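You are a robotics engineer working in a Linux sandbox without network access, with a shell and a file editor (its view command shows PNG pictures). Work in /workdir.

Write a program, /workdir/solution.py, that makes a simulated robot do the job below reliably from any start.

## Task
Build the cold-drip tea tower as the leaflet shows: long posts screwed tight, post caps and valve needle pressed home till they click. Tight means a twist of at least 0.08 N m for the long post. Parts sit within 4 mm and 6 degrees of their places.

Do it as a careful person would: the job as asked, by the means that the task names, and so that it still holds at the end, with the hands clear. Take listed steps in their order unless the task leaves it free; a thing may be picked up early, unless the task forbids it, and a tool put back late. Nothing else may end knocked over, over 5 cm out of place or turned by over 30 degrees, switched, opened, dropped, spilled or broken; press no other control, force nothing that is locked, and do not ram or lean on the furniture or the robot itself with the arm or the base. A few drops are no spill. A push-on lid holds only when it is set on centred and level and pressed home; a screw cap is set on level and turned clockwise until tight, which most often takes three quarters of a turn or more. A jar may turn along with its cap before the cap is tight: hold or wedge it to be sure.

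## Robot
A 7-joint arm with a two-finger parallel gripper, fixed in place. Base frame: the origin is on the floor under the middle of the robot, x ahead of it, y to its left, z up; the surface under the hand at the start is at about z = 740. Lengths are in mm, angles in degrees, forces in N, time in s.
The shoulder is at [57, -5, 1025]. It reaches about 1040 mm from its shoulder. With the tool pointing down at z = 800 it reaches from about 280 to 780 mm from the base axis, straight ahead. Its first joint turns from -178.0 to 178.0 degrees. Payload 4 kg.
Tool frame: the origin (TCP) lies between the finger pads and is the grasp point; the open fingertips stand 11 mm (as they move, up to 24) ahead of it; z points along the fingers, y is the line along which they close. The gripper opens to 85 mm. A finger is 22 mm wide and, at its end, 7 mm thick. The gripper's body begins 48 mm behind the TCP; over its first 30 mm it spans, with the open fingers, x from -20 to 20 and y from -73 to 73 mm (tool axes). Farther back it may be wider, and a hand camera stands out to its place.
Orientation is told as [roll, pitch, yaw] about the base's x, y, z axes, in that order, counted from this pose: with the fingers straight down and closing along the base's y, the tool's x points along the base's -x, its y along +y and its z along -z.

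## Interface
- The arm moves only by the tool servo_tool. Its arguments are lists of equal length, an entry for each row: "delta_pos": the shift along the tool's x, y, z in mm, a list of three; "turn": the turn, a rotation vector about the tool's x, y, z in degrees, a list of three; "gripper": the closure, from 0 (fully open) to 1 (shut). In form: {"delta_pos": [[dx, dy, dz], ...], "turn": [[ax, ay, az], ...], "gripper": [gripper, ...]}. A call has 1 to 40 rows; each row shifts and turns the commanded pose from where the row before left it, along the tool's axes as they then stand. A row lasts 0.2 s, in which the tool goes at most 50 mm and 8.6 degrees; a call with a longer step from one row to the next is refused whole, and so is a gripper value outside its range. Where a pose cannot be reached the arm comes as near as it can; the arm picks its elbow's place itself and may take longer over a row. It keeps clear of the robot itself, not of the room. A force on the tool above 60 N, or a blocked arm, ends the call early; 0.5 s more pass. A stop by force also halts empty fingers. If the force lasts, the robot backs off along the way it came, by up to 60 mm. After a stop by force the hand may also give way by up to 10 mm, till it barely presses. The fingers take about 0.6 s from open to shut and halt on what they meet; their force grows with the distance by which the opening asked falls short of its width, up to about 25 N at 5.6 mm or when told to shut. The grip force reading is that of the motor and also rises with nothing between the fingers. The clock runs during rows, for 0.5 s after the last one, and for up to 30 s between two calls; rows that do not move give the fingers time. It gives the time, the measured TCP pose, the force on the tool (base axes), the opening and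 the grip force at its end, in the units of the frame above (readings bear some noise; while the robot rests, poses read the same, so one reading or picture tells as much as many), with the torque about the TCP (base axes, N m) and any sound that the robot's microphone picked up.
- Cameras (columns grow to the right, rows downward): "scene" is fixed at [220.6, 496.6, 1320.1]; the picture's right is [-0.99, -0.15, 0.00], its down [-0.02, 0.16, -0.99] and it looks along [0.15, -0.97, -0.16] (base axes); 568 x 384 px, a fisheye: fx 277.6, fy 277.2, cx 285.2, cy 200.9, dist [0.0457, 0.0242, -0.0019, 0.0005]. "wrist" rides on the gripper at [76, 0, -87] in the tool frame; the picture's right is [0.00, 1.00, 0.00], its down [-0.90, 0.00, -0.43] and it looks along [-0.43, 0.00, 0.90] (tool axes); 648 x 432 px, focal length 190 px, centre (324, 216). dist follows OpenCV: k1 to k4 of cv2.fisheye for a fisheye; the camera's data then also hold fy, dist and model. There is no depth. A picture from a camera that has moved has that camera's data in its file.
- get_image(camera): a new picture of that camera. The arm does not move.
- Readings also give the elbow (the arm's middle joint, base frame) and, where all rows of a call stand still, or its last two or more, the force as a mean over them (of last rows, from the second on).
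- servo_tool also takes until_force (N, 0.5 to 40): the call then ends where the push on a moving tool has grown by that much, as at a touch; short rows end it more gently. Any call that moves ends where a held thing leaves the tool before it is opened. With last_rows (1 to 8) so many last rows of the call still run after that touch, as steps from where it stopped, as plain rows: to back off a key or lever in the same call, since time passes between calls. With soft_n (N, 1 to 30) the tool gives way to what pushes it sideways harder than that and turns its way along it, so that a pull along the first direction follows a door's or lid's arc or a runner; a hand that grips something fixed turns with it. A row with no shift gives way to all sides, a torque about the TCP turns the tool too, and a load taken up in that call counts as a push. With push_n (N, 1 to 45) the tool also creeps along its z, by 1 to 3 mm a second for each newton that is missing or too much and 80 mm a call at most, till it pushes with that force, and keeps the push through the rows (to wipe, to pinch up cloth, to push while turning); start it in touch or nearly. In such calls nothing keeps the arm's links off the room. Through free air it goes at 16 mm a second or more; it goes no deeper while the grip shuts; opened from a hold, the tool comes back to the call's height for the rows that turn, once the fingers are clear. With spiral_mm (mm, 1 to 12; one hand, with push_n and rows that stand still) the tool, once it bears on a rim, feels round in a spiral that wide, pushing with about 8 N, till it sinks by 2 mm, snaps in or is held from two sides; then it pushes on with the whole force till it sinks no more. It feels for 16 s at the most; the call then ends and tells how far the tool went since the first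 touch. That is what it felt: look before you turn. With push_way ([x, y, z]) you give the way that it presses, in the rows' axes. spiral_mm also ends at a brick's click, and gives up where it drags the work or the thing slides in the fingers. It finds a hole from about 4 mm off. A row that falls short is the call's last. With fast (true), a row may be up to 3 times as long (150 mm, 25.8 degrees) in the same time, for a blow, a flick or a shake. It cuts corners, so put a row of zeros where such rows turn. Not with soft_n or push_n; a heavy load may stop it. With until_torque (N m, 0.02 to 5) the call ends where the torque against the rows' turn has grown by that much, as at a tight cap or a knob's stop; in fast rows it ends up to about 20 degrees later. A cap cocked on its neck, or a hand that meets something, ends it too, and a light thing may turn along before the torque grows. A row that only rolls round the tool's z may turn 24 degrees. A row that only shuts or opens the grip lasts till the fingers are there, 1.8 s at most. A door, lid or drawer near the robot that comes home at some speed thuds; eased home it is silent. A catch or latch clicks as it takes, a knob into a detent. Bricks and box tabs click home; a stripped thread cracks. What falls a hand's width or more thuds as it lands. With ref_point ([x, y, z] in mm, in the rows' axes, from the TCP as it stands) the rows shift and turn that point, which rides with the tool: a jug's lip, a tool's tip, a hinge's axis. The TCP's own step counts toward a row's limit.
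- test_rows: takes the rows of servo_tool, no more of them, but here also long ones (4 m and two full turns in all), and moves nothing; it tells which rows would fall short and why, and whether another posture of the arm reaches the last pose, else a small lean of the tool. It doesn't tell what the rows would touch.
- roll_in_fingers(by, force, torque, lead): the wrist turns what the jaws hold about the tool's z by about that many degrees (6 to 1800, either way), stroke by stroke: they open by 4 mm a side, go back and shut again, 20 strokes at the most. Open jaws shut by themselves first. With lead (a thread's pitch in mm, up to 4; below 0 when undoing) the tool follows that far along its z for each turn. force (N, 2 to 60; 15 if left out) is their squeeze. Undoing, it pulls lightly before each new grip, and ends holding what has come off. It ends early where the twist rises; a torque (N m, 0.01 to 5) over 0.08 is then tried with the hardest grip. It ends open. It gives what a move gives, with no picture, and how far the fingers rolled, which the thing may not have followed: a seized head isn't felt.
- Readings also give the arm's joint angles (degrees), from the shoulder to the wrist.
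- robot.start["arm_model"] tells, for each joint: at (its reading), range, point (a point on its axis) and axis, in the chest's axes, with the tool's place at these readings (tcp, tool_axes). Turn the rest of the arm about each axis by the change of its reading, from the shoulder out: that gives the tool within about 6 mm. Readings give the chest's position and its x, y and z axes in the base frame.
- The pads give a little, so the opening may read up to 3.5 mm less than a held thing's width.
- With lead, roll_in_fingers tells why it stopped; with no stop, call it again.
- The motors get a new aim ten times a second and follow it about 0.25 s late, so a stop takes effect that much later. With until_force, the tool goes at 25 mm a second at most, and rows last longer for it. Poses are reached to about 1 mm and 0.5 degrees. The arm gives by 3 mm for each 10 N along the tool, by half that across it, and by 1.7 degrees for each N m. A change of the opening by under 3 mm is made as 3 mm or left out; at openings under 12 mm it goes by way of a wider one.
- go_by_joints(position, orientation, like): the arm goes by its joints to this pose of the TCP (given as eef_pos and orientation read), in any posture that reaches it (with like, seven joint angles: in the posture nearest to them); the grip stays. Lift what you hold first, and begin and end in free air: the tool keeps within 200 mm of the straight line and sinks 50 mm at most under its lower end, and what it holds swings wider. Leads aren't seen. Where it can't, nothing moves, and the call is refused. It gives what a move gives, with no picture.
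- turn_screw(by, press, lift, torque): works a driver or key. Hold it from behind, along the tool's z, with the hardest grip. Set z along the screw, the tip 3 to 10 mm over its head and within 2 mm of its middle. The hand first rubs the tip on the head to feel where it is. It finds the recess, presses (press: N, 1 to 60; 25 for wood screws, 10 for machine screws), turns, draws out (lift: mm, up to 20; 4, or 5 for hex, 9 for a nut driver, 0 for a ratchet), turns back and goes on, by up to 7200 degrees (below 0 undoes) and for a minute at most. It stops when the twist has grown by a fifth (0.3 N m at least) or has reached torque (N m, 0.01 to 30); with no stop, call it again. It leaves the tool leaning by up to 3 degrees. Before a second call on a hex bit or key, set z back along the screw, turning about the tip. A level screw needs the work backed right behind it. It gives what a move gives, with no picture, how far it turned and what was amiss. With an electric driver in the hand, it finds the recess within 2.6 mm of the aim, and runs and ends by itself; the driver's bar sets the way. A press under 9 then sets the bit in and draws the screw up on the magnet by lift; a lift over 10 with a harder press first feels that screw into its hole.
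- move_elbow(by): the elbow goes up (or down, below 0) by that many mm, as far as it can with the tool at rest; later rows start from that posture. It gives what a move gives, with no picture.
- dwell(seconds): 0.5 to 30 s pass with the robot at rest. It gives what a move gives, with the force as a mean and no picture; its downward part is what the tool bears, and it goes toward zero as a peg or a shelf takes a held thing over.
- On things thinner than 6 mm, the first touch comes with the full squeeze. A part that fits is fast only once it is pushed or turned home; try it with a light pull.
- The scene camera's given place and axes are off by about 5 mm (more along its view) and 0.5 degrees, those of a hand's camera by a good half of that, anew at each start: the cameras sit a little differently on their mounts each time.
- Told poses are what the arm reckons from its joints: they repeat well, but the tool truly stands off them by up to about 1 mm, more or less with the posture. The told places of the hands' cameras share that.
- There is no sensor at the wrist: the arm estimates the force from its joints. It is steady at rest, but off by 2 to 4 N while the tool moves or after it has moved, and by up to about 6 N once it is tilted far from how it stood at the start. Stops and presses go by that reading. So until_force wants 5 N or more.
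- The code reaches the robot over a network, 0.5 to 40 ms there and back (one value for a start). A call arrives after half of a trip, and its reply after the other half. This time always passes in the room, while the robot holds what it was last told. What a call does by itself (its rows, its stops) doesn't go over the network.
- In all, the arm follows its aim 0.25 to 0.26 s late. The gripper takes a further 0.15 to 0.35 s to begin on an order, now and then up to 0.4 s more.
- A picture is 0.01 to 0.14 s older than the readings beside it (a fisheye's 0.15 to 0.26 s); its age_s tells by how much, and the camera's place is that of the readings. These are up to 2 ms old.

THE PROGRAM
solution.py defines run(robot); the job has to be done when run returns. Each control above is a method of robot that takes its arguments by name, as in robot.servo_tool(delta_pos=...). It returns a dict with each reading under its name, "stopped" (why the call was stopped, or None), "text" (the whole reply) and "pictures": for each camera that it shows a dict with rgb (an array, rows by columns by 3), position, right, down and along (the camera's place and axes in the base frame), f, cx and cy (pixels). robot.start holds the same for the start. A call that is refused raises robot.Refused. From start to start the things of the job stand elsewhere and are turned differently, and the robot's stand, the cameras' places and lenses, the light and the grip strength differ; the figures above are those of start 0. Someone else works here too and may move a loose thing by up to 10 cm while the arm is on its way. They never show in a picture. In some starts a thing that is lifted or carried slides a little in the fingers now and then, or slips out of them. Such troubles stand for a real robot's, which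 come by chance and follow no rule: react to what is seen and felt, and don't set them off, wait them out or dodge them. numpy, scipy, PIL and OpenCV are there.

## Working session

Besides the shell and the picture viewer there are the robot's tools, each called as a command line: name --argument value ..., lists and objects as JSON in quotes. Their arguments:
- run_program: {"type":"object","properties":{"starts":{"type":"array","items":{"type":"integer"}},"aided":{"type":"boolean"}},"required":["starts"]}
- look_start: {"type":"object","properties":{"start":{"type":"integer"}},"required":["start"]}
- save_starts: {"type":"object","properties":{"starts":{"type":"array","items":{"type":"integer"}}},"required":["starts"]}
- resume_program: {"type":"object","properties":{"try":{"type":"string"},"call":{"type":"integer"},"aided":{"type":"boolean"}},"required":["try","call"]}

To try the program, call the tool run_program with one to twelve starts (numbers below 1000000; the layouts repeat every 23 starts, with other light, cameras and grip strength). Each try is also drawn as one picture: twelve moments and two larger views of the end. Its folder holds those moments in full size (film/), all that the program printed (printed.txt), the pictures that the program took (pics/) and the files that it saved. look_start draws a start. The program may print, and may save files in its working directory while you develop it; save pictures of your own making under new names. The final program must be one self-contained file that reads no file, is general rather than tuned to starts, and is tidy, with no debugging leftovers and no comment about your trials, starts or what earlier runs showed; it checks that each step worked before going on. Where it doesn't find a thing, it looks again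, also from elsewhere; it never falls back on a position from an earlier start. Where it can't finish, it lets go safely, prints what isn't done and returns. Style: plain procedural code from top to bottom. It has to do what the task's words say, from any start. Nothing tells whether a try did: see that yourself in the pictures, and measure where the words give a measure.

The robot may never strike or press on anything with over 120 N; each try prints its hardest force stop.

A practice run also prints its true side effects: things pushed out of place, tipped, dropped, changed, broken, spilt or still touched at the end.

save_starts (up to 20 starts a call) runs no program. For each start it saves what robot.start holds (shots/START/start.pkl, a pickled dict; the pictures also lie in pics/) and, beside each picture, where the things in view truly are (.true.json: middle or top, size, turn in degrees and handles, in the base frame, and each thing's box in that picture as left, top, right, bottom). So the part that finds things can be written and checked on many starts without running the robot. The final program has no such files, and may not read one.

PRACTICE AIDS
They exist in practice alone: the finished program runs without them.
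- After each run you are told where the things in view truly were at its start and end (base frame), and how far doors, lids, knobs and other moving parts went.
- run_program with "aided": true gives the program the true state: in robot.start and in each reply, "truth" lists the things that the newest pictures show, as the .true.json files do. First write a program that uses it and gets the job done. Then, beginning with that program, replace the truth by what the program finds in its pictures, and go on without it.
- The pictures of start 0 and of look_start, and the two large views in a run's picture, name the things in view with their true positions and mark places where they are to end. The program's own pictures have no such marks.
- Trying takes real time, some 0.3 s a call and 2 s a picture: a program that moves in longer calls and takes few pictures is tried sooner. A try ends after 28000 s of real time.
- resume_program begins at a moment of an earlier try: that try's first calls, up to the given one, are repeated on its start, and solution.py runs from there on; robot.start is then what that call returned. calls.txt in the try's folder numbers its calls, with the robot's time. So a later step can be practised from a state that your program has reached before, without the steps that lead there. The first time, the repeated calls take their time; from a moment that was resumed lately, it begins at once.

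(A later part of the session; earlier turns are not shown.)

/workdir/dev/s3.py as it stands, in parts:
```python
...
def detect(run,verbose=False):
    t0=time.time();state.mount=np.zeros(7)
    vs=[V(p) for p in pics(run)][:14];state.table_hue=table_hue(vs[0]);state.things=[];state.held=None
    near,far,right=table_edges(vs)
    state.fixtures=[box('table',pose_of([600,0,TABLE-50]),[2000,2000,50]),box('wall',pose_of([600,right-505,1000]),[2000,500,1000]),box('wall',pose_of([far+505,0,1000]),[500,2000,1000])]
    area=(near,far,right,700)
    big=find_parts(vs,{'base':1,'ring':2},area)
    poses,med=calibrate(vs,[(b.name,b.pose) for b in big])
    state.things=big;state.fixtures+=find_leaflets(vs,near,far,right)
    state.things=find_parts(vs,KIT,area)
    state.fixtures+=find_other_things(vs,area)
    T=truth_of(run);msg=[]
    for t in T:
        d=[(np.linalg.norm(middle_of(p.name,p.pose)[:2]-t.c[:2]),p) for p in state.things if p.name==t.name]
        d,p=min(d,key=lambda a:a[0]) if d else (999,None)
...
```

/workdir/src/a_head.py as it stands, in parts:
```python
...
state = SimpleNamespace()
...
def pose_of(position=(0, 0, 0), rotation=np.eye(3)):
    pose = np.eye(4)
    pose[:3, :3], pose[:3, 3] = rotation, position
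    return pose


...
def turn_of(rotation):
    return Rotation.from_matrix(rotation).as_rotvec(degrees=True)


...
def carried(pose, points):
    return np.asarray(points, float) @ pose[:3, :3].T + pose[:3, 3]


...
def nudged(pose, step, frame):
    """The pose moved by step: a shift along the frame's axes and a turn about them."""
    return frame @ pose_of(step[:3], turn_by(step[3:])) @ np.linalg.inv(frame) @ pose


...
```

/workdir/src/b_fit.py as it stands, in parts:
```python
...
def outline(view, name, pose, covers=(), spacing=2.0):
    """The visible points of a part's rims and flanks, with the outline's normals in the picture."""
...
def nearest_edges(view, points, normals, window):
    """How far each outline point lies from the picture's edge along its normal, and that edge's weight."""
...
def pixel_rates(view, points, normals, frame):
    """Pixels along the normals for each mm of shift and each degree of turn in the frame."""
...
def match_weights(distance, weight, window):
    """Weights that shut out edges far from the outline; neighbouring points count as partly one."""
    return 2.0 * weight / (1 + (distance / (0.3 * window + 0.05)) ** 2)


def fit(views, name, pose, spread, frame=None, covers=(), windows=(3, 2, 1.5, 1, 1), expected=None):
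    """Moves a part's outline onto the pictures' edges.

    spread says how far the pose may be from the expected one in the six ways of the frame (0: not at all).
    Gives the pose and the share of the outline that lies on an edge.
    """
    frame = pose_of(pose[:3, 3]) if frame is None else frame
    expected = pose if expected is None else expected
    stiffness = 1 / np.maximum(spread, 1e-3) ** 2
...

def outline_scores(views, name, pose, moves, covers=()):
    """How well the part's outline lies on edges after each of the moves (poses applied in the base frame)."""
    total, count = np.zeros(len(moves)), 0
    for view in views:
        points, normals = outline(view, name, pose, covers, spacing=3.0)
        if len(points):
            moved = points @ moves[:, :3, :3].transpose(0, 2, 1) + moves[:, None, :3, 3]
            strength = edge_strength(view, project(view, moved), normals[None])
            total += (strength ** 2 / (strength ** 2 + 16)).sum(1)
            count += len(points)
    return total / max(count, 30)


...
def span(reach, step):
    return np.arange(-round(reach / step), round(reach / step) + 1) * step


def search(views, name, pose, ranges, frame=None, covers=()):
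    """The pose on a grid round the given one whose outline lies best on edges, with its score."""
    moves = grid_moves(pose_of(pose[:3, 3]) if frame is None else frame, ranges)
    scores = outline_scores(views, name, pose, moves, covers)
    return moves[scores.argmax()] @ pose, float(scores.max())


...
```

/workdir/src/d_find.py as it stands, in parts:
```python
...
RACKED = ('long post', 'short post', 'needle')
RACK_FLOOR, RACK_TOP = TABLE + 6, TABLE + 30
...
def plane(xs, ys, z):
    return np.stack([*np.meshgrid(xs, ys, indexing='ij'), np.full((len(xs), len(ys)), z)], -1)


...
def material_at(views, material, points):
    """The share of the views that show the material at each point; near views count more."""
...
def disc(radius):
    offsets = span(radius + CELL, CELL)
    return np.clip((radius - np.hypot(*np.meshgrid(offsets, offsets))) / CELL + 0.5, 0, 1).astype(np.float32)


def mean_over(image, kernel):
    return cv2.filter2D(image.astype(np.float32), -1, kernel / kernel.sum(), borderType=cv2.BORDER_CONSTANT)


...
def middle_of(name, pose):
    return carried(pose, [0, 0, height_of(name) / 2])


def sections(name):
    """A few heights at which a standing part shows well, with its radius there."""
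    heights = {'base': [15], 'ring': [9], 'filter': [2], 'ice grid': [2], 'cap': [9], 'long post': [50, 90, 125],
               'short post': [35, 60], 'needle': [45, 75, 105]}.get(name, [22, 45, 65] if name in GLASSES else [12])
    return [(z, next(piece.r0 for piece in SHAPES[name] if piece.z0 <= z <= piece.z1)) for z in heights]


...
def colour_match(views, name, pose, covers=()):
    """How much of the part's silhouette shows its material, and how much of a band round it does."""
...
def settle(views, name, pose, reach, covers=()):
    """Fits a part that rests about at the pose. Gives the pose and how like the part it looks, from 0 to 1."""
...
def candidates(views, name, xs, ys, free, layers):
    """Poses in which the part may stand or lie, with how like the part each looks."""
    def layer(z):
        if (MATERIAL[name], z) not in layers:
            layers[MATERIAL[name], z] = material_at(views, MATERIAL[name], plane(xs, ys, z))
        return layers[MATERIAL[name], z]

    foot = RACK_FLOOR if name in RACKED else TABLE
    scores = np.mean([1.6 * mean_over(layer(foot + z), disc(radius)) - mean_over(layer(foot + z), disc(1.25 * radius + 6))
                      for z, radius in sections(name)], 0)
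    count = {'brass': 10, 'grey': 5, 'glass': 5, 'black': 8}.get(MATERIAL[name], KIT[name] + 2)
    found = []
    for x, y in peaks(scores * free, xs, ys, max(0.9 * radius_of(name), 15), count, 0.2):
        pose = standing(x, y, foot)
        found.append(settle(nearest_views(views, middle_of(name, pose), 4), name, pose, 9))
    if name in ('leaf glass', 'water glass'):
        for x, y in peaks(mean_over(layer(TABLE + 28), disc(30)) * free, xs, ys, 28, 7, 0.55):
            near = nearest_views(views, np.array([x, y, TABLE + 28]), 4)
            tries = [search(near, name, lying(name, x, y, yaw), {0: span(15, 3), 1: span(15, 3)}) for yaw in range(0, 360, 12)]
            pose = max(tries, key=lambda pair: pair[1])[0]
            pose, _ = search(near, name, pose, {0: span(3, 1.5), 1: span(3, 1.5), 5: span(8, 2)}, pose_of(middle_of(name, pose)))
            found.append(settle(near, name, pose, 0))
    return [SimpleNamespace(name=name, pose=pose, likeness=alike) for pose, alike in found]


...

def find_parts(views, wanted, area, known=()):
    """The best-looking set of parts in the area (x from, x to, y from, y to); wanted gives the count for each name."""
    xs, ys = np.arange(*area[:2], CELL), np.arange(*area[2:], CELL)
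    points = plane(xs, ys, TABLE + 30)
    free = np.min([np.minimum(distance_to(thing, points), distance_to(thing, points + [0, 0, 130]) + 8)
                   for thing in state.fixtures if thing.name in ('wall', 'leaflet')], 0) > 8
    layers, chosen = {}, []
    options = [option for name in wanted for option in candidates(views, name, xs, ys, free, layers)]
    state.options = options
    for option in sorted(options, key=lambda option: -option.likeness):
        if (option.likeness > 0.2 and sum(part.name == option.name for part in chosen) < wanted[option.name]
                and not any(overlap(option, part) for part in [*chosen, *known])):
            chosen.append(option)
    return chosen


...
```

View /workdir/start0/pics/000_wrist.png

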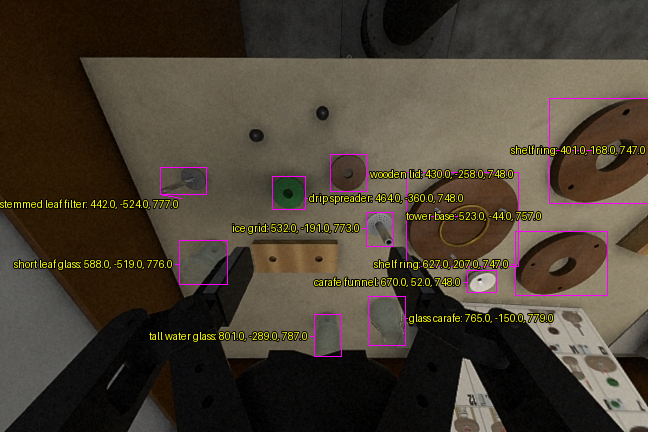

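```bash
cd /workdir && ls v runs/014_start27 runs/014_start27/* && cat shots/0/pics/000_wrist.true.json | head -c 5000; python dev/s3.py 27 33 40
```

```text
runs/014_start27/calls.txt
runs/014_start27/film.png
runs/014_start27/printed.txt
runs/014_start27/solution.py
runs/014_start27/truth.pkl

runs/014_start27:
calls.txt
film
film.png
pics
printed.txt
solution.py
truth.pkl

runs/014_start27/film:
00_0s.png
01_5s.png
02_5s.png
03_12s.png
04_12s.png
05_18s.png
06_18s.png
07_24s.png
08_24s.png
09_30s.png
10_30s.png
11_30s.png

runs/014_start27/pics:
000_scene.json
000_scene.png
000_wrist.json
000_wrist.png
003_wrist.json
003_wrist.png
005_wrist.json
005_wrist.png
007_wrist.json
007_wrist.png
010_wrist.json
010_wrist.png
012_wrist.json
012_wrist.png
014_wrist.json
014_wrist.png
017_wrist.json
017_wrist.png
019_wrist.json
019_wrist.png
021_wrist.json
021_wrist.png
024_wrist.json
024_wrist.png
026_wrist.json
026_wrist.png
028_wrist.json
028_wrist.png
031_wrist.json
031_wrist.png

v:
a.png
b.png
c.png
d.png
e.png
leaf.png
{"time_s": 0.0, "things": [{"name": "tower base", "centre": [523.0, -44.0, 757.0], "size": [190.0, 190.0, 35.0], "yaw": -90.0, "tilt": 0, "foot_top_z": [740.0, 775.0], "box": [406, 172, 518, 266]}, {"name": "short post", "centre": [465.0, 362.0, 791.0], "size": [16.0, 16.0, 91.0], "yaw": 74.0, "tilt": 0, "foot_top_z": [746.0, 837.0]}, {"name": "short post", "centre": [513.0, 348.0, 791.0], "size": [16.0, 16.0, 91.0], "yaw": 74.0, "tilt": 0, "foot_top_z": [746.0, 837.0]}, {"name": "short post", "centre": [561.0, 334.0, 791.0], "size": [16.0, 16.0, 91.0], "yaw": 74.0, "tilt": 0, "foot_top_z": [746.0, 837.0]}, {"name": "shelf ring", "centre": [401.0, 168.0, 747.0], "size": [155.0, 155.0, 15.0], "yaw": 111.0, "tilt": 0, "foot_top_z": [740.0, 755.0], "box": [549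, 98, 648, 203]}, {"name": "shelf ring", "centre": [627.0, 207.0, 747.0], "size": [155.0, 155.0, 15.0], "yaw": 174.0, "tilt": 0, "foot_top_z": [740.0, 755.0], "box": [515, 231, 607, 295]}, {"name": "glass carafe", "centre": [765.0, -150.0, 779.0], "size": [76.0, 76.0, 78.0], "yaw": -96.0, "tilt": 0, "foot_top_z": [740.0, 818.0], "box": [368, 296, 405, 345]}, {"name": "carafe funnel", "centre": [670.0, 52.0, 748.0], "size": [54.0, 54.0, 17.0], "yaw": 20.0, "tilt": 0, "foot_top_z": [740.0, 757.0], "box": [467, 270, 496, 292]}, {"name": "short leaf glass", "centre": [588.0, -519.0, 776.0], "size": [59.0, 59.0, 72.0], "yaw": -136.0, "tilt": 0, "foot_top_z": [740.0, 812.0], "box": [179, 240, 227, 284]}, {"name": "tall water glass", "centre": [801.0, -289.0, 787.0], "size": [59.0, 59.0, 94.0], "yaw": 45.0, "tilt": 0, "foot_top_z": [740.0, 834.0], "box": [314, 314, 341, 356]}, {"name": "stemmed leaf filter", "centre": [442.0, -524.0, 777.0], "size": [41.0, 41.0, 74.0], "yaw": 58.0, "tilt": 0, "foot_top_z": [740.0, 814.0], "box": [160, 167, 206, 194]}, {"name": "drip spreader", "centre": [464.0, -360.0, 748.0], "size": [57.0, 57.0, 17.0], "yaw": 108.0, "tilt": 0, "foot_top_z": [740.0, 757.0], "box": [272, 176, 305, 209]}, {"name": "ice grid", "centre": [532.0, -191.0, 773.0], "size": [50.0, 50.0, 66.0], "yaw": 80.0, "tilt": 0, "foot_top_z": [740.0, 806.0], "box": [366, 212, 393, 246]}, {"name": "wooden lid", "centre": [430.0, -258.0, 748.0], "size": [60.0, 60.0, 17.0], "yaw": -175.0, "tilt": 0, "foot_top_z": [740.0, 757.0], "box": [330, 154, 366, 191]}, {"name": "long post", "centre": [478.0, 408.0, 827.0], "size": [16.0, 16.0, 162.0], "yaw": 74.0, "tilt": 0, "foot_top_z": [746.0, 908.0]}, {"name": "post cap", "centre": [672.0, -132.0, 750.0], "size": [19.0, 19.0, 21.0], "yaw":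 172.0, "tilt": 0, "foot_top_z": [740.0, 761.0]}]}014_start27 13s [ 268.  982. -592.] [-3.32 -2.08  3.11  0.26 -0.28  0.26  0.24] 0.20 ['MISS leaf glass [ 529. -297.  767.] 629']
     base 0.83/0.15 ring 0.94/0.09 long po 0.76/0.05 short p 0.64/0.35 needle 0.78/0.10 carafe 0.92/0.23 leaf gl 0.23/0.43 water g 0.81/0.29 funnel 0.79/0.38 spreade 0.82/0.15 lid 0.84/0.08 filter 0.70/0.32 ice gri 0.80/0.36 cap 0.99/0.21
014_start33 13s [ 376. 1018. -580.] [ 0.42 -1.83  5.87 -0.29  0.02  0.23 -0.16] 0.23 ['only 2 long post']
     base 0.85/0.13 ring 0.82/0.10 long po 0.76/0.05 short p 0.61/0.30 needle 0.75/0.08 carafe 0.67/0.20 leaf gl 0.75/0.33 water g 0.66/0.30 funnel 0.75/0.35 spreade 0.80/0.13 lid 0.82/0.08 filter 0.76/0.27 ice gri 0.73/0.33 cap 0.99/0.07
```

View /workdir/v/a.png

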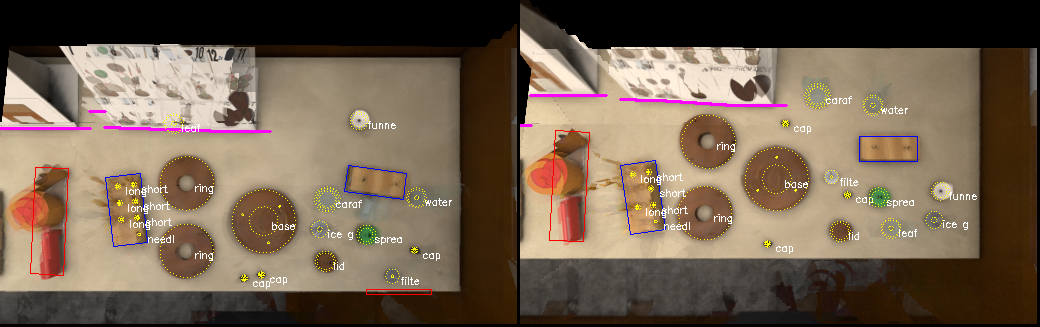

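View /workdir/v/leaf.png

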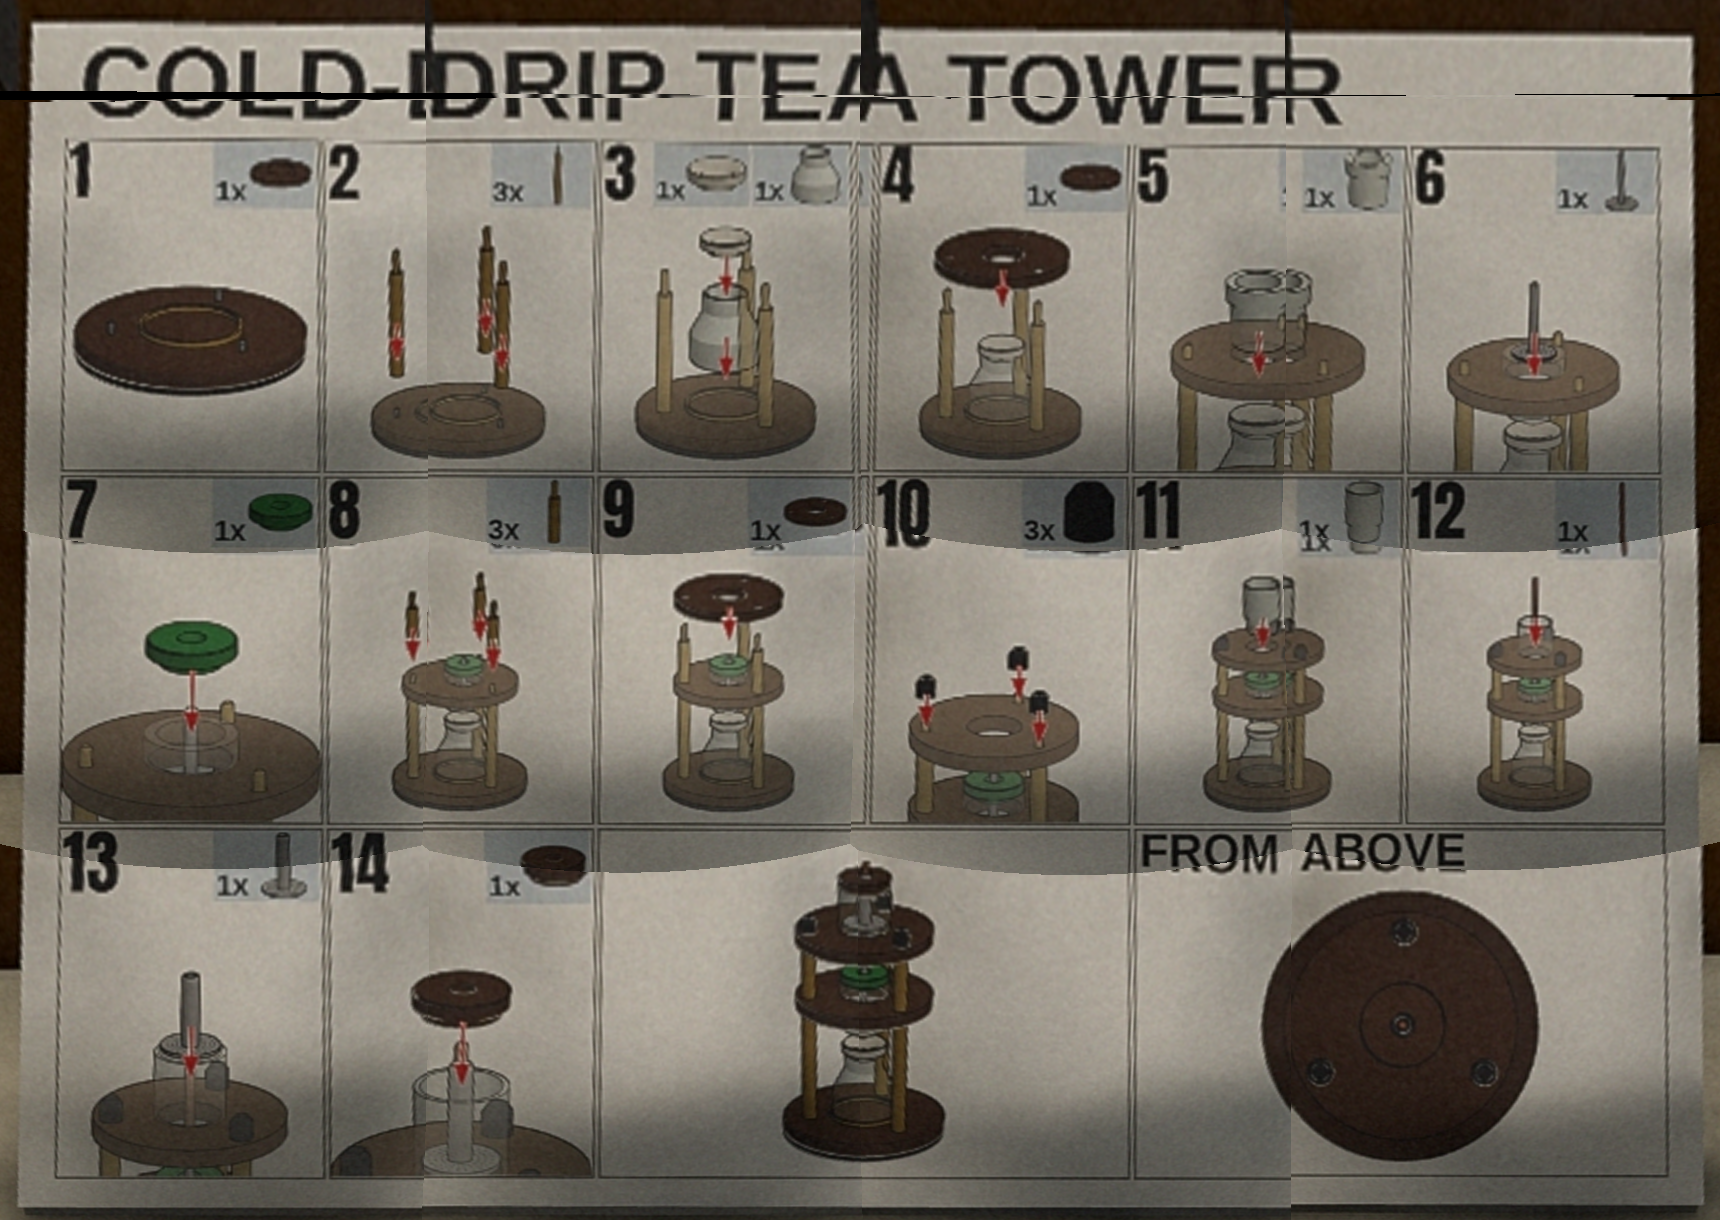

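```bash
cd /workdir && python - <<'E'
import re
p='src/b_fit.py';s=open(p).read()
a=s.index('def fit(views');b=s.index('def outline_scores')
s=s[:a]+'''def fit_together(views, parts, spread, frame, covers=(), windows=(3, 2, 1.5, 1, 1), first=np.zeros(6)):
    """Moves the outlines of (name, pose) pairs as one body onto the pictures' edges, beginning at a first step.

    spread says how far the body may be off in the six ways of the frame (0: not at all).
    Gives the step in these six ways and the share of the outlines that lies on an edge.
    """
    stiffness = 1 / np.maximum(spread, 1e-3) ** 2
    gone, drawn_at, share = first, np.inf, 0.0
    for window in windows:
        if abs(gone - drawn_at).max() > 0.7:
            drawn_at, undo = gone, np.linalg.inv(nudged(np.eye(4), gone, frame))
            lines = [(view, *outline(view, name, nudged(pose, gone, frame), [cover for cover in covers if cover[1] is not pose]))
                     for view in views for name, pose in parts]
        if sum(len(points) for _, points, _ in lines) < 12:
            return gone, 0.0
        moved = [(view, carried(nudged(undo, gone, frame), points), normals) for view, points, normals in lines if len(points)]
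        rate = np.concatenate([pixel_rates(*line, frame) for line in moved])
        distance, weight = np.concatenate([nearest_edges(*line, window) for line in moved], axis=1)
        step = np.zeros(6)
        for _ in range(4):
            weighted = rate.T * match_weights(distance - rate @ step, weight, window)
            step = np.linalg.solve(weighted @ rate + np.diag(stiffness), weighted @ distance - stiffness * gone)
        gone = gone + step
        share = float(np.mean(np.minimum(2 * weight, 1) * (abs(distance - rate @ step) < 0.7)))
    return gone, share


def step_between(pose, other, frame):
    move = np.linalg.inv(frame) @ other @ np.linalg.inv(pose) @ frame
    return np.r_[move[:3, 3], turn_of(move[:3, :3])]


def fit(views, name, pose, spread, frame=None, covers=(), windows=(3, 2, 1.5, 1, 1), first=None):
    """Fits one part that is expected at the pose, beginning there or at a first pose. Gives its pose and share."""
    frame = pose_of(pose[:3, 3]) if frame is None else frame
    first = step_between(pose, pose if first is None else first, frame)
    step, share = fit_together(views, [(name, pose)], np.array(spread, float), frame, covers, windows, first)
    return nudged(pose, step, frame), share


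'''+s[b:]
open(p,'w').write(s)
p='src/d_find.py';s=open(p).read()
s=s.replace('''                      for z, radius in sections(name)], 0)
''','''                      for z, radius in sections(name)], 0)
    if name in RACKED:
        scores *= mean_over(material_at(views, 'pale', plane(xs, ys, RACK_TOP)), disc(24)) > 0.25
''')
s=s.replace('''            pose = max(tries, key=lambda pair: pair[1])[0]
            pose, _ = search(near, name, pose, {0: span(3, 1.5), 1: span(3, 1.5), 5: span(8, 2)}, pose_of(middle_of(name, pose)))
            found.append(settle(near, name, pose, 0))
''','''            tries.sort(key=lambda pair: -pair[1] * colour_match(near, name, pair[0])[0] ** 2)
            for pose, _ in tries[:3]:
                pose, _ = search(near, name, pose, {0: span(3, 1.5), 1: span(3, 1.5), 5: span(8, 2)}, pose_of(middle_of(name, pose)))
                found.append(settle(near, name, pose, 0))
''')
s=s.replace("option.likeness > 0.2 and","option.likeness > 0.45 and")
s=s.replace("    state.options = options\n","    state.options = options  # dev\n")
open(p,'w').write(s)
E
python dev/s3.py
```

```text
014_start23 18s [ 274.  982. -634.] [ 1.15 -1.75  5.03  0.04 -0.22 -0.23 -0.88] 0.24 ['MISS ring [627. 207. 747.] 229', 'only 1 ring']
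     base 0.80/0.13 ring 0.97/0.09 long po 0.74/0.24 short p 0.52/0.35 needle 0.73/0.36 carafe 0.76/0.22 leaf gl 0.74/0.38 water g 0.79/0.36 funnel 0.82/0.31 spreade 0.79/0.13 lid 0.83/0.11 filter 0.72/0.29 ice gri 0.81/0.42 cap 0.96/0.22
014_start24 16s [ 322. 1018. -580.] [ 1.31  0.45  0.57 -0.14 -0.01 -0.05  0.36] 0.24 []
     base 0.84/0.13 ring 0.91/0.11 long po 0.69/0.35 short p 0.63/0.40 needle 0.74/0.09 carafe 0.80/0.24 leaf gl 0.73/0.34 water g 0.61/0.36 funnel 0.72/0.34 spreade 0.89/0.15 lid 0.81/0.16 filter 0.72/0.33 ice gri 0.72/0.38 cap 0.95/0.12
014_start26 17s [ 322. 1018. -676.] [ 0.42 -2.2   3.03 -0.12  0.41 -0.03 -0.3 ] 0.20 []
     base 0.78/0.18 ring 0.92/0.12 long po 0.77/0.37 short p 0.64/0.38 needle 0.57/0.13 carafe 0.99/0.30 leaf gl 0.91/0.44 water g 0.75/0.42 funnel 0.74/0.34 spreade 0.85/0.21 lid 0.78/0.10 filter 0.74/0.35 ice gri 0.72/0.35 cap 0.82/0.09
014_start27 16s [ 268.  982. -592.] [-3.32 -1.83  4.42  0.31 -0.29  0.25 -0.15] 0.12 []
     base 0.83/0.15 ring 0.94/0.09 long po 0.77/0.30 short p 0.65/0.36 needle 0.77/0.11 carafe 0.92/0.24 leaf gl 0.69/0.44 water g 0.83/0.31 funnel 0.79/0.37 spreade 0.82/0.16 lid 0.85/0.08 filter 0.69/0.31 ice gri 0.81/0.36 cap 0.99/0.21
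014_start28 16s [ 376. 1018. -634.] [-2.55 -0.1  -0.24  0.17  0.13 -0.06 -0.52] 0.23 []
     base 0.84/0.11 ring 0.91/0.09 long po 0.75/0.34 short p 0.61/0.36 needle 0.70/0.11 carafe 0.73/0.24 leaf gl 0.72/0.29 water g 0.64/0.42 funnel 0.77/0.37 spreade 0.81/0.12 lid 0.81/0.12 filter 0.76/0.25 ice gri 0.67/0.40 cap 0.92/0.13
014_start31 18s [ 226.  928. -526.] [ 2.03  0.33 -1.06  0.02  0.19 -0.39  0.18] 0.22 []
     base 0.82/0.18 ring 0.94/0.10 long po 0.78/0.35 short p 0.66/0.36 needle 0.73/0.14 carafe 0.90/0.21 leaf gl 0.67/0.38 water g 0.70/0.30 funnel 0.75/0.34 spreade 0.86/0.20 lid 0.84/0.12 filter 0.79/0.28 ice gri 0.78/0.36 cap 0.93/0.18
014_start32 17s [ 226.  928. -526.] [ 3.72  3.23 -2.91 -0.01  0.1  -0.11 -0.01] 0.19 []
     base 0.82/0.18 ring 0.94/0.12 long po 0.82/0.32 short p 0.69/0.42 needle 0.77/0.12 carafe 0.98/0.29 leaf gl 0.80/0.44 water g 0.85/0.36 funnel 0.80/0.42 spreade 0.86/0.17 lid 0.84/0.10 filter 0.81/0.36 ice gri 0.87/0.40 cap 0.95/0.23Traceback (most recent call last):
  File "/workdir/dev/s3.py", line 40, in <module>
    sheet([detect(r)[0] for r in runs],'v/a.png',3)
           ~~~~~~^^^
  File "/workdir/dev/s3.py", line 11, in detect
    poses,med=calibrate(vs,[(b.name,b.pose) for b in big])
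              ~~~~~~~~~^^^^^^^^^^^^^^^^^^^^^^^^^^^^^^^^^^^
  File "/workdir/src/b_fit.py", line 249, in calibrate
    rate, distance, weight = map(np.concatenate, (rates, distances, weights))
    ^^^^^^^^^^^^^^^^^^^^^^
ValueError: need at least one array to concatenate
```

```bash
cd /workdir && sed -i 's/def find_parts(views, wanted, area, known=()):/def find_parts(views, wanted, area, known=(), least=0.47):/; s/option.likeness > 0.45 and/option.likeness > least and/' src/d_find.py && sed -i "s/big=find_parts(vs,{'base':1,'ring':2},area)/big=find_parts(vs,{'base':1,'ring':2},area,least=0.15)/" dev/s3.py && python dev/s3.py 23 33 34 39 40 41; cat runs/011_start2/solution.py | tail -60; cat runs/009_start2/printed.txt | head -30
```

```text
014_start23 17s [ 274.  982. -634.] [ 1.17 -2.34  3.94 -0.04 -0.21 -0.24 -0.46] 0.23 []
     base 0.80/0.15 ring 0.84/0.08 long po 0.77/0.25 short p 0.53/0.36 needle 0.75/0.37 carafe 0.79/0.21 leaf gl 0.73/0.40 water g 0.79/0.36 funnel 0.83/0.31 spreade 0.79/0.13 lid 0.85/0.10 filter 0.72/0.32 ice gri 0.83/0.40 cap 0.97/0.21
014_start33 16s [ 376. 1018. -580.] [ 0.42 -1.83  5.87 -0.29  0.02  0.23 -0.16] 0.23 []
     base 0.85/0.13 ring 0.82/0.10 long po 0.76/0.27 short p 0.61/0.35 needle 0.75/0.09 carafe 0.67/0.20 leaf gl 0.74/0.33 water g 0.66/0.31 funnel 0.75/0.35 spreade 0.80/0.13 lid 0.82/0.08 filter 0.76/0.27 ice gri 0.73/0.33 cap 0.99/0.07
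014_start34 17s [ 226.  928. -526.] [ 0.46 -0.39 -4.16 -0.09  0.25 -0.14  0.11] 0.21 []
     base 0.84/0.15 ring 0.92/0.11 long po 0.70/0.35 short p 0.66/0.35 needle 0.76/0.13 carafe 0.87/0.26 leaf gl 0.83/0.44 water g 0.69/0.39 funnel 0.76/0.40 spreade 0.86/0.16 lid 0.88/0.10 filter 0.77/0.39 ice gri 0.81/0.38 cap 1.00/0.24
014_start39 18s [ 328. 1024. -628.] [ 0.72  2.95 -1.06 -0.26  0.33  0.01 -0.28] 0.26 []
     base 0.84/0.17 ring 0.90/0.10 long po 0.64/0.42 short p 0.61/0.33 needle 0.75/0.11 carafe 0.72/0.21 leaf gl 0.52/0.40 water g 0.64/0.25 funnel 0.79/0.37 spreade 0.83/0.14 lid 0.72/0.09 filter 0.73/0.25 ice gri 0.73/0.39 cap 0.97/0.09
014_start41 18s [ 322. 1018. -676.] [ 2.55 -1.61 -2.84  0.   -0.4   0.14 -0.24] 0.18 []
     base 0.79/0.14 ring 0.90/0.07 long po 0.70/0.32 short p 0.58/0.35 needle 0.76/0.08 carafe 0.94/0.25 leaf gl 0.54/0.38 water g 0.61/0.30 funnel 0.81/0.35 spreade 0.79/0.15 lid 0.87/0.10 filter 0.79/0.31 ice gri 0.77/0.38 cap 0.88/0.10
    S.p, S.R = p, R
    return S.last
def err(tag):
    p,R=pose()
    print(tag, np.round(p-S.p,1), np.round(Rot.from_matrix(R@S.R.T).as_rotvec(degrees=True),1), S.last['wrist_force'])
def sync():
    S.p,S.R=pose()
def exact(p,R,step=45,tol=0.5):
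    p=np.array(p,float)
    cmove(p,R,step,still=2)
    for k in range(4):
        m,Rm=pose()
        if np.linalg.norm((m-p)[:2])<tol and abs(m[2]-p[2])<1 and np.linalg.norm(Rot.from_matrix(Rm@R.T).as_rotvec(degrees=True))<0.25: break
        sync(); cmove(p,R,step,still=2)
def W(w): return 1-w/85.
def tip(w): return min(24.5, 11+np.sqrt(57.15**2-(w/2-5.2)**2)-43.3)
def tshot(tag,name=None):
    q=S.robot.get_image(camera='wrist')
    S.n=getattr(S,'n',0)+1
    if name and 'truth' in q: print('  pic',S.n,tag,[(t['centre'],t['yaw'],t['tilt'],t['foot_top_z']) for t in q['truth'] if t['name']==name and (np.hypot(*(np.array(t['centre'])-pose()[0])[:2])<70)])
def brief(tag):
    r=S.last
    print(tag,r['eef_pos'],'F',r['wrist_force'],'w',r['gripper_width'],(r['stopped'] or '')[:40],[l for l in r['text'].split('\n') if l.split(':')[0] not in ('time_s','eef_pos','orientation','wrist_force','torque','gripper_width','grip_force','joint angles','elbow','chest position','chest axes',"joints allow a turn about the tool's z of",'mean force') and not l.startswith('stopped in')])
def down(dz,force=6,step=1.0):
    n=int(np.ceil(dz/step))
    while n>0:
        rows(min(n,40),S.R.T@[0,0,-step],until_force=force); n-=40
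        if S.last['stopped']: break
    sync(); brief('down')
def pick(name,x,y,z,top,w,R,zc):
    S.grip=W(min(85,w+16)); cmove([S.p[0],S.p[1],max(S.p[2],zc)],S.R); cmove([x,y,max(S.p[2],zc)],R)
    exact([x,y,top+40],R); tshot('hover',name)
    exact([x,y,z],R,step=15); rows(1,grip=1.0); brief('grip '+name)
    cmove(S.p+[0,0,30],R,step=10); tshot('lifted',name); cmove([x,y,zc],R)
def place(name,x,y,z,R,above,force=6,release=True,op=10):
    cmove([x,y,S.p[2]],R); exact([x,y,z+above+20],R); tshot('over',name)
    exact([x,y,z+above],R,step=10,tol=.35); tshot('near',name)
    down(above+4,force); print('   short of seat',round(S.p[2]-z,1)); tshot('down',name)
    if release: letgo(name,R,op)
def letgo(name,R,op=10):
    rows(1,grip=W(min(85,S.last['gripper_width']+op))); cmove(S.p+[0,0,60],R,step=15); tshot('after',name)
def run(robot):
    init(robot)
    joints([500,0,1000],[0,0,180]); sync()
    def look(x,y,z,yaw,back,tilt=0):
        R=RY(yaw)@Rot.from_euler('y',tilt,degrees=True).as_matrix()
        p=np.array([x,y,z])-RY(yaw)[:,0]*back
        cmove(p,R,still=2); q=shot(); m,Rm=pose(); print(np.round(Rm.T@(q['position']-m),1),np.round(Rm.T@q['along'],4),S.last['joint angles'])
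    for (x,y) in ((400,-91),(562,177)):
        cmove([x,y,950],RY(180))
        for yaw,z,back in ((180,810,30),(120,810,30),(60,810,30),(60,880,0),(120,880,-20),(180,880,60),(240,880,0),(300,880,0),(300,810,30),(240,810,30),(180,810,-20)):
            if x>500 and z<850: z=850 if abs(yaw-180)>70 else 820
            look(x,y,z,yaw,back)
        cmove([x,y,950],RY(180))
    for (x,y,h) in ((577,-74,78),(700,-158,72),(567,-246,17),(330,-272,17),(348,-354,21),(337,-432,17),(304,-518,74)):
        az=np.degrees(np.arctan2(y,x))
        cmove([x,y,900],RY(180+az*.5))
        for yaw,back,dz in ((180+az*.5,60,25),(180+az*.5+60,0,20),(180+az*.5+120,-20,20)):
            look(x,y,740+h+dz,yaw,back)
        cmove([x,y,900],RY(180+az*.5))
pre 20.9 [518.6, 368.1, 870.2] [-0.2, 0.2, 170.1] F [-1.6, 0.1, -0.5] T [-0.09, -0.3, 0.0] w 32.1 0.2  ['mean force: [-1.47, -0.08, -0.37]']
grip 22.2 [517.8, 367.3, 870.4] [-0.1, -0.3, 170.1] F [-1.0, -0.5, 1.0] T [-0.04, -0.25, 0.06] w 15.9 39.8  ['mean force: [-1.28, -0.35, 0.6]']
lift 23.6 [518.6, 366.9, 910.9] [-0.1, -0.3, 170.0] F [0.0, -1.4, -2.3] T [0.16, -0.12, 0.0] w 15.9 39.2  []
hover 41.0 [342.8, -58.2, 902.7] [0.1, -0.1, 170.2] F [0.0, -0.2, -2.5] T [-0.11, -0.22, -0.01] w 15.9 40.0  ['mean force: [-0.21, -0.36, -2.0]']
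down 42.0 [343.2, -58.0, 900.7] [0.1, -0.2, 170.2] F [-0.1, 0.2, -1.4] T [-0.11, -0.17, 0.09] w 15.9 39.6  []
down 42.9 [343.0, -58.2, 898.6] [0.1, -0.2, 170.2] F [-0.1, -0.5, -0.7] T [-0.04, -0.14, 0.11] w 15.9 40.2  []
down 43.8 [343.5, -57.9, 896.9] [0.1, -0.1, 170.3] F [-0.2, -0.4, -1.0] T [-0.07, -0.12, 0.06] w 15.9 40.0  []
down 44.7 [343.6, -57.8, 894.8] [0.1, -0.2, 170.2] F [-0.1, -0.8, 0.0] T [0.07, -0.1, 0.06] w 15.9 39.8  []
down 45.6 [343.7, -57.6, 892.4] [0.1, -0.2, 170.2] F [-0.4, -0.3, -0.3] T [-0.05, -0.11, 0.11] w 15.9 39.5  []
down 46.5 [343.4, -57.6, 891.4] [0.0, -0.2, 170.2] F [-1.8, -0.5, 1.4] T [-0.02, -0.27, 0.15] w 15.9 39.2  []
down 47.7 [343.4, -57.6, 891.4] [0.0, -0.2, 170.2] F [-1.9, -0.5, 1.5] T [0.0, -0.3, 0.14] w 15.9 39.5 stopped in row 2: the force on the tool changed by as much as was asked; the commanded pose now lies on the row's line, as far along as the tool got ["stopped in row 2: the force on the tool changed by as much as was asked; the commanded pose now lies on the row's line, as far along as the tool got"]
roll 112.2 [342.9, -57.7, 888.1] [0.2, -0.4, -79.7] F [0.0, -1.0, -0.4] T [0.13, -0.02, 0.04] w 24.8 0.0  ['mean force: [-0.06, -1.02, -0.5]', 'fingers rolled: 970.0', 'strokes: 6']
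roll 137.1 [343.7, -56.7, 887.7] [-0.1, 0.1, 48.0] F [1.0, -1.6, 1.2] T [0.12, 0.07, 0.12] w 24.8 0.0 the twist at the wrist rose to the torque asked for ['mean force: [1.13, -1.4, 1.32]', 'fingers rolled: 95.0', 'strokes: 3', 'stopped: the twist at the wrist rose to the torque asked for']
[([343.0, -58.0, 845.0], 83.0, 0, [764.0, 926.0])]
```

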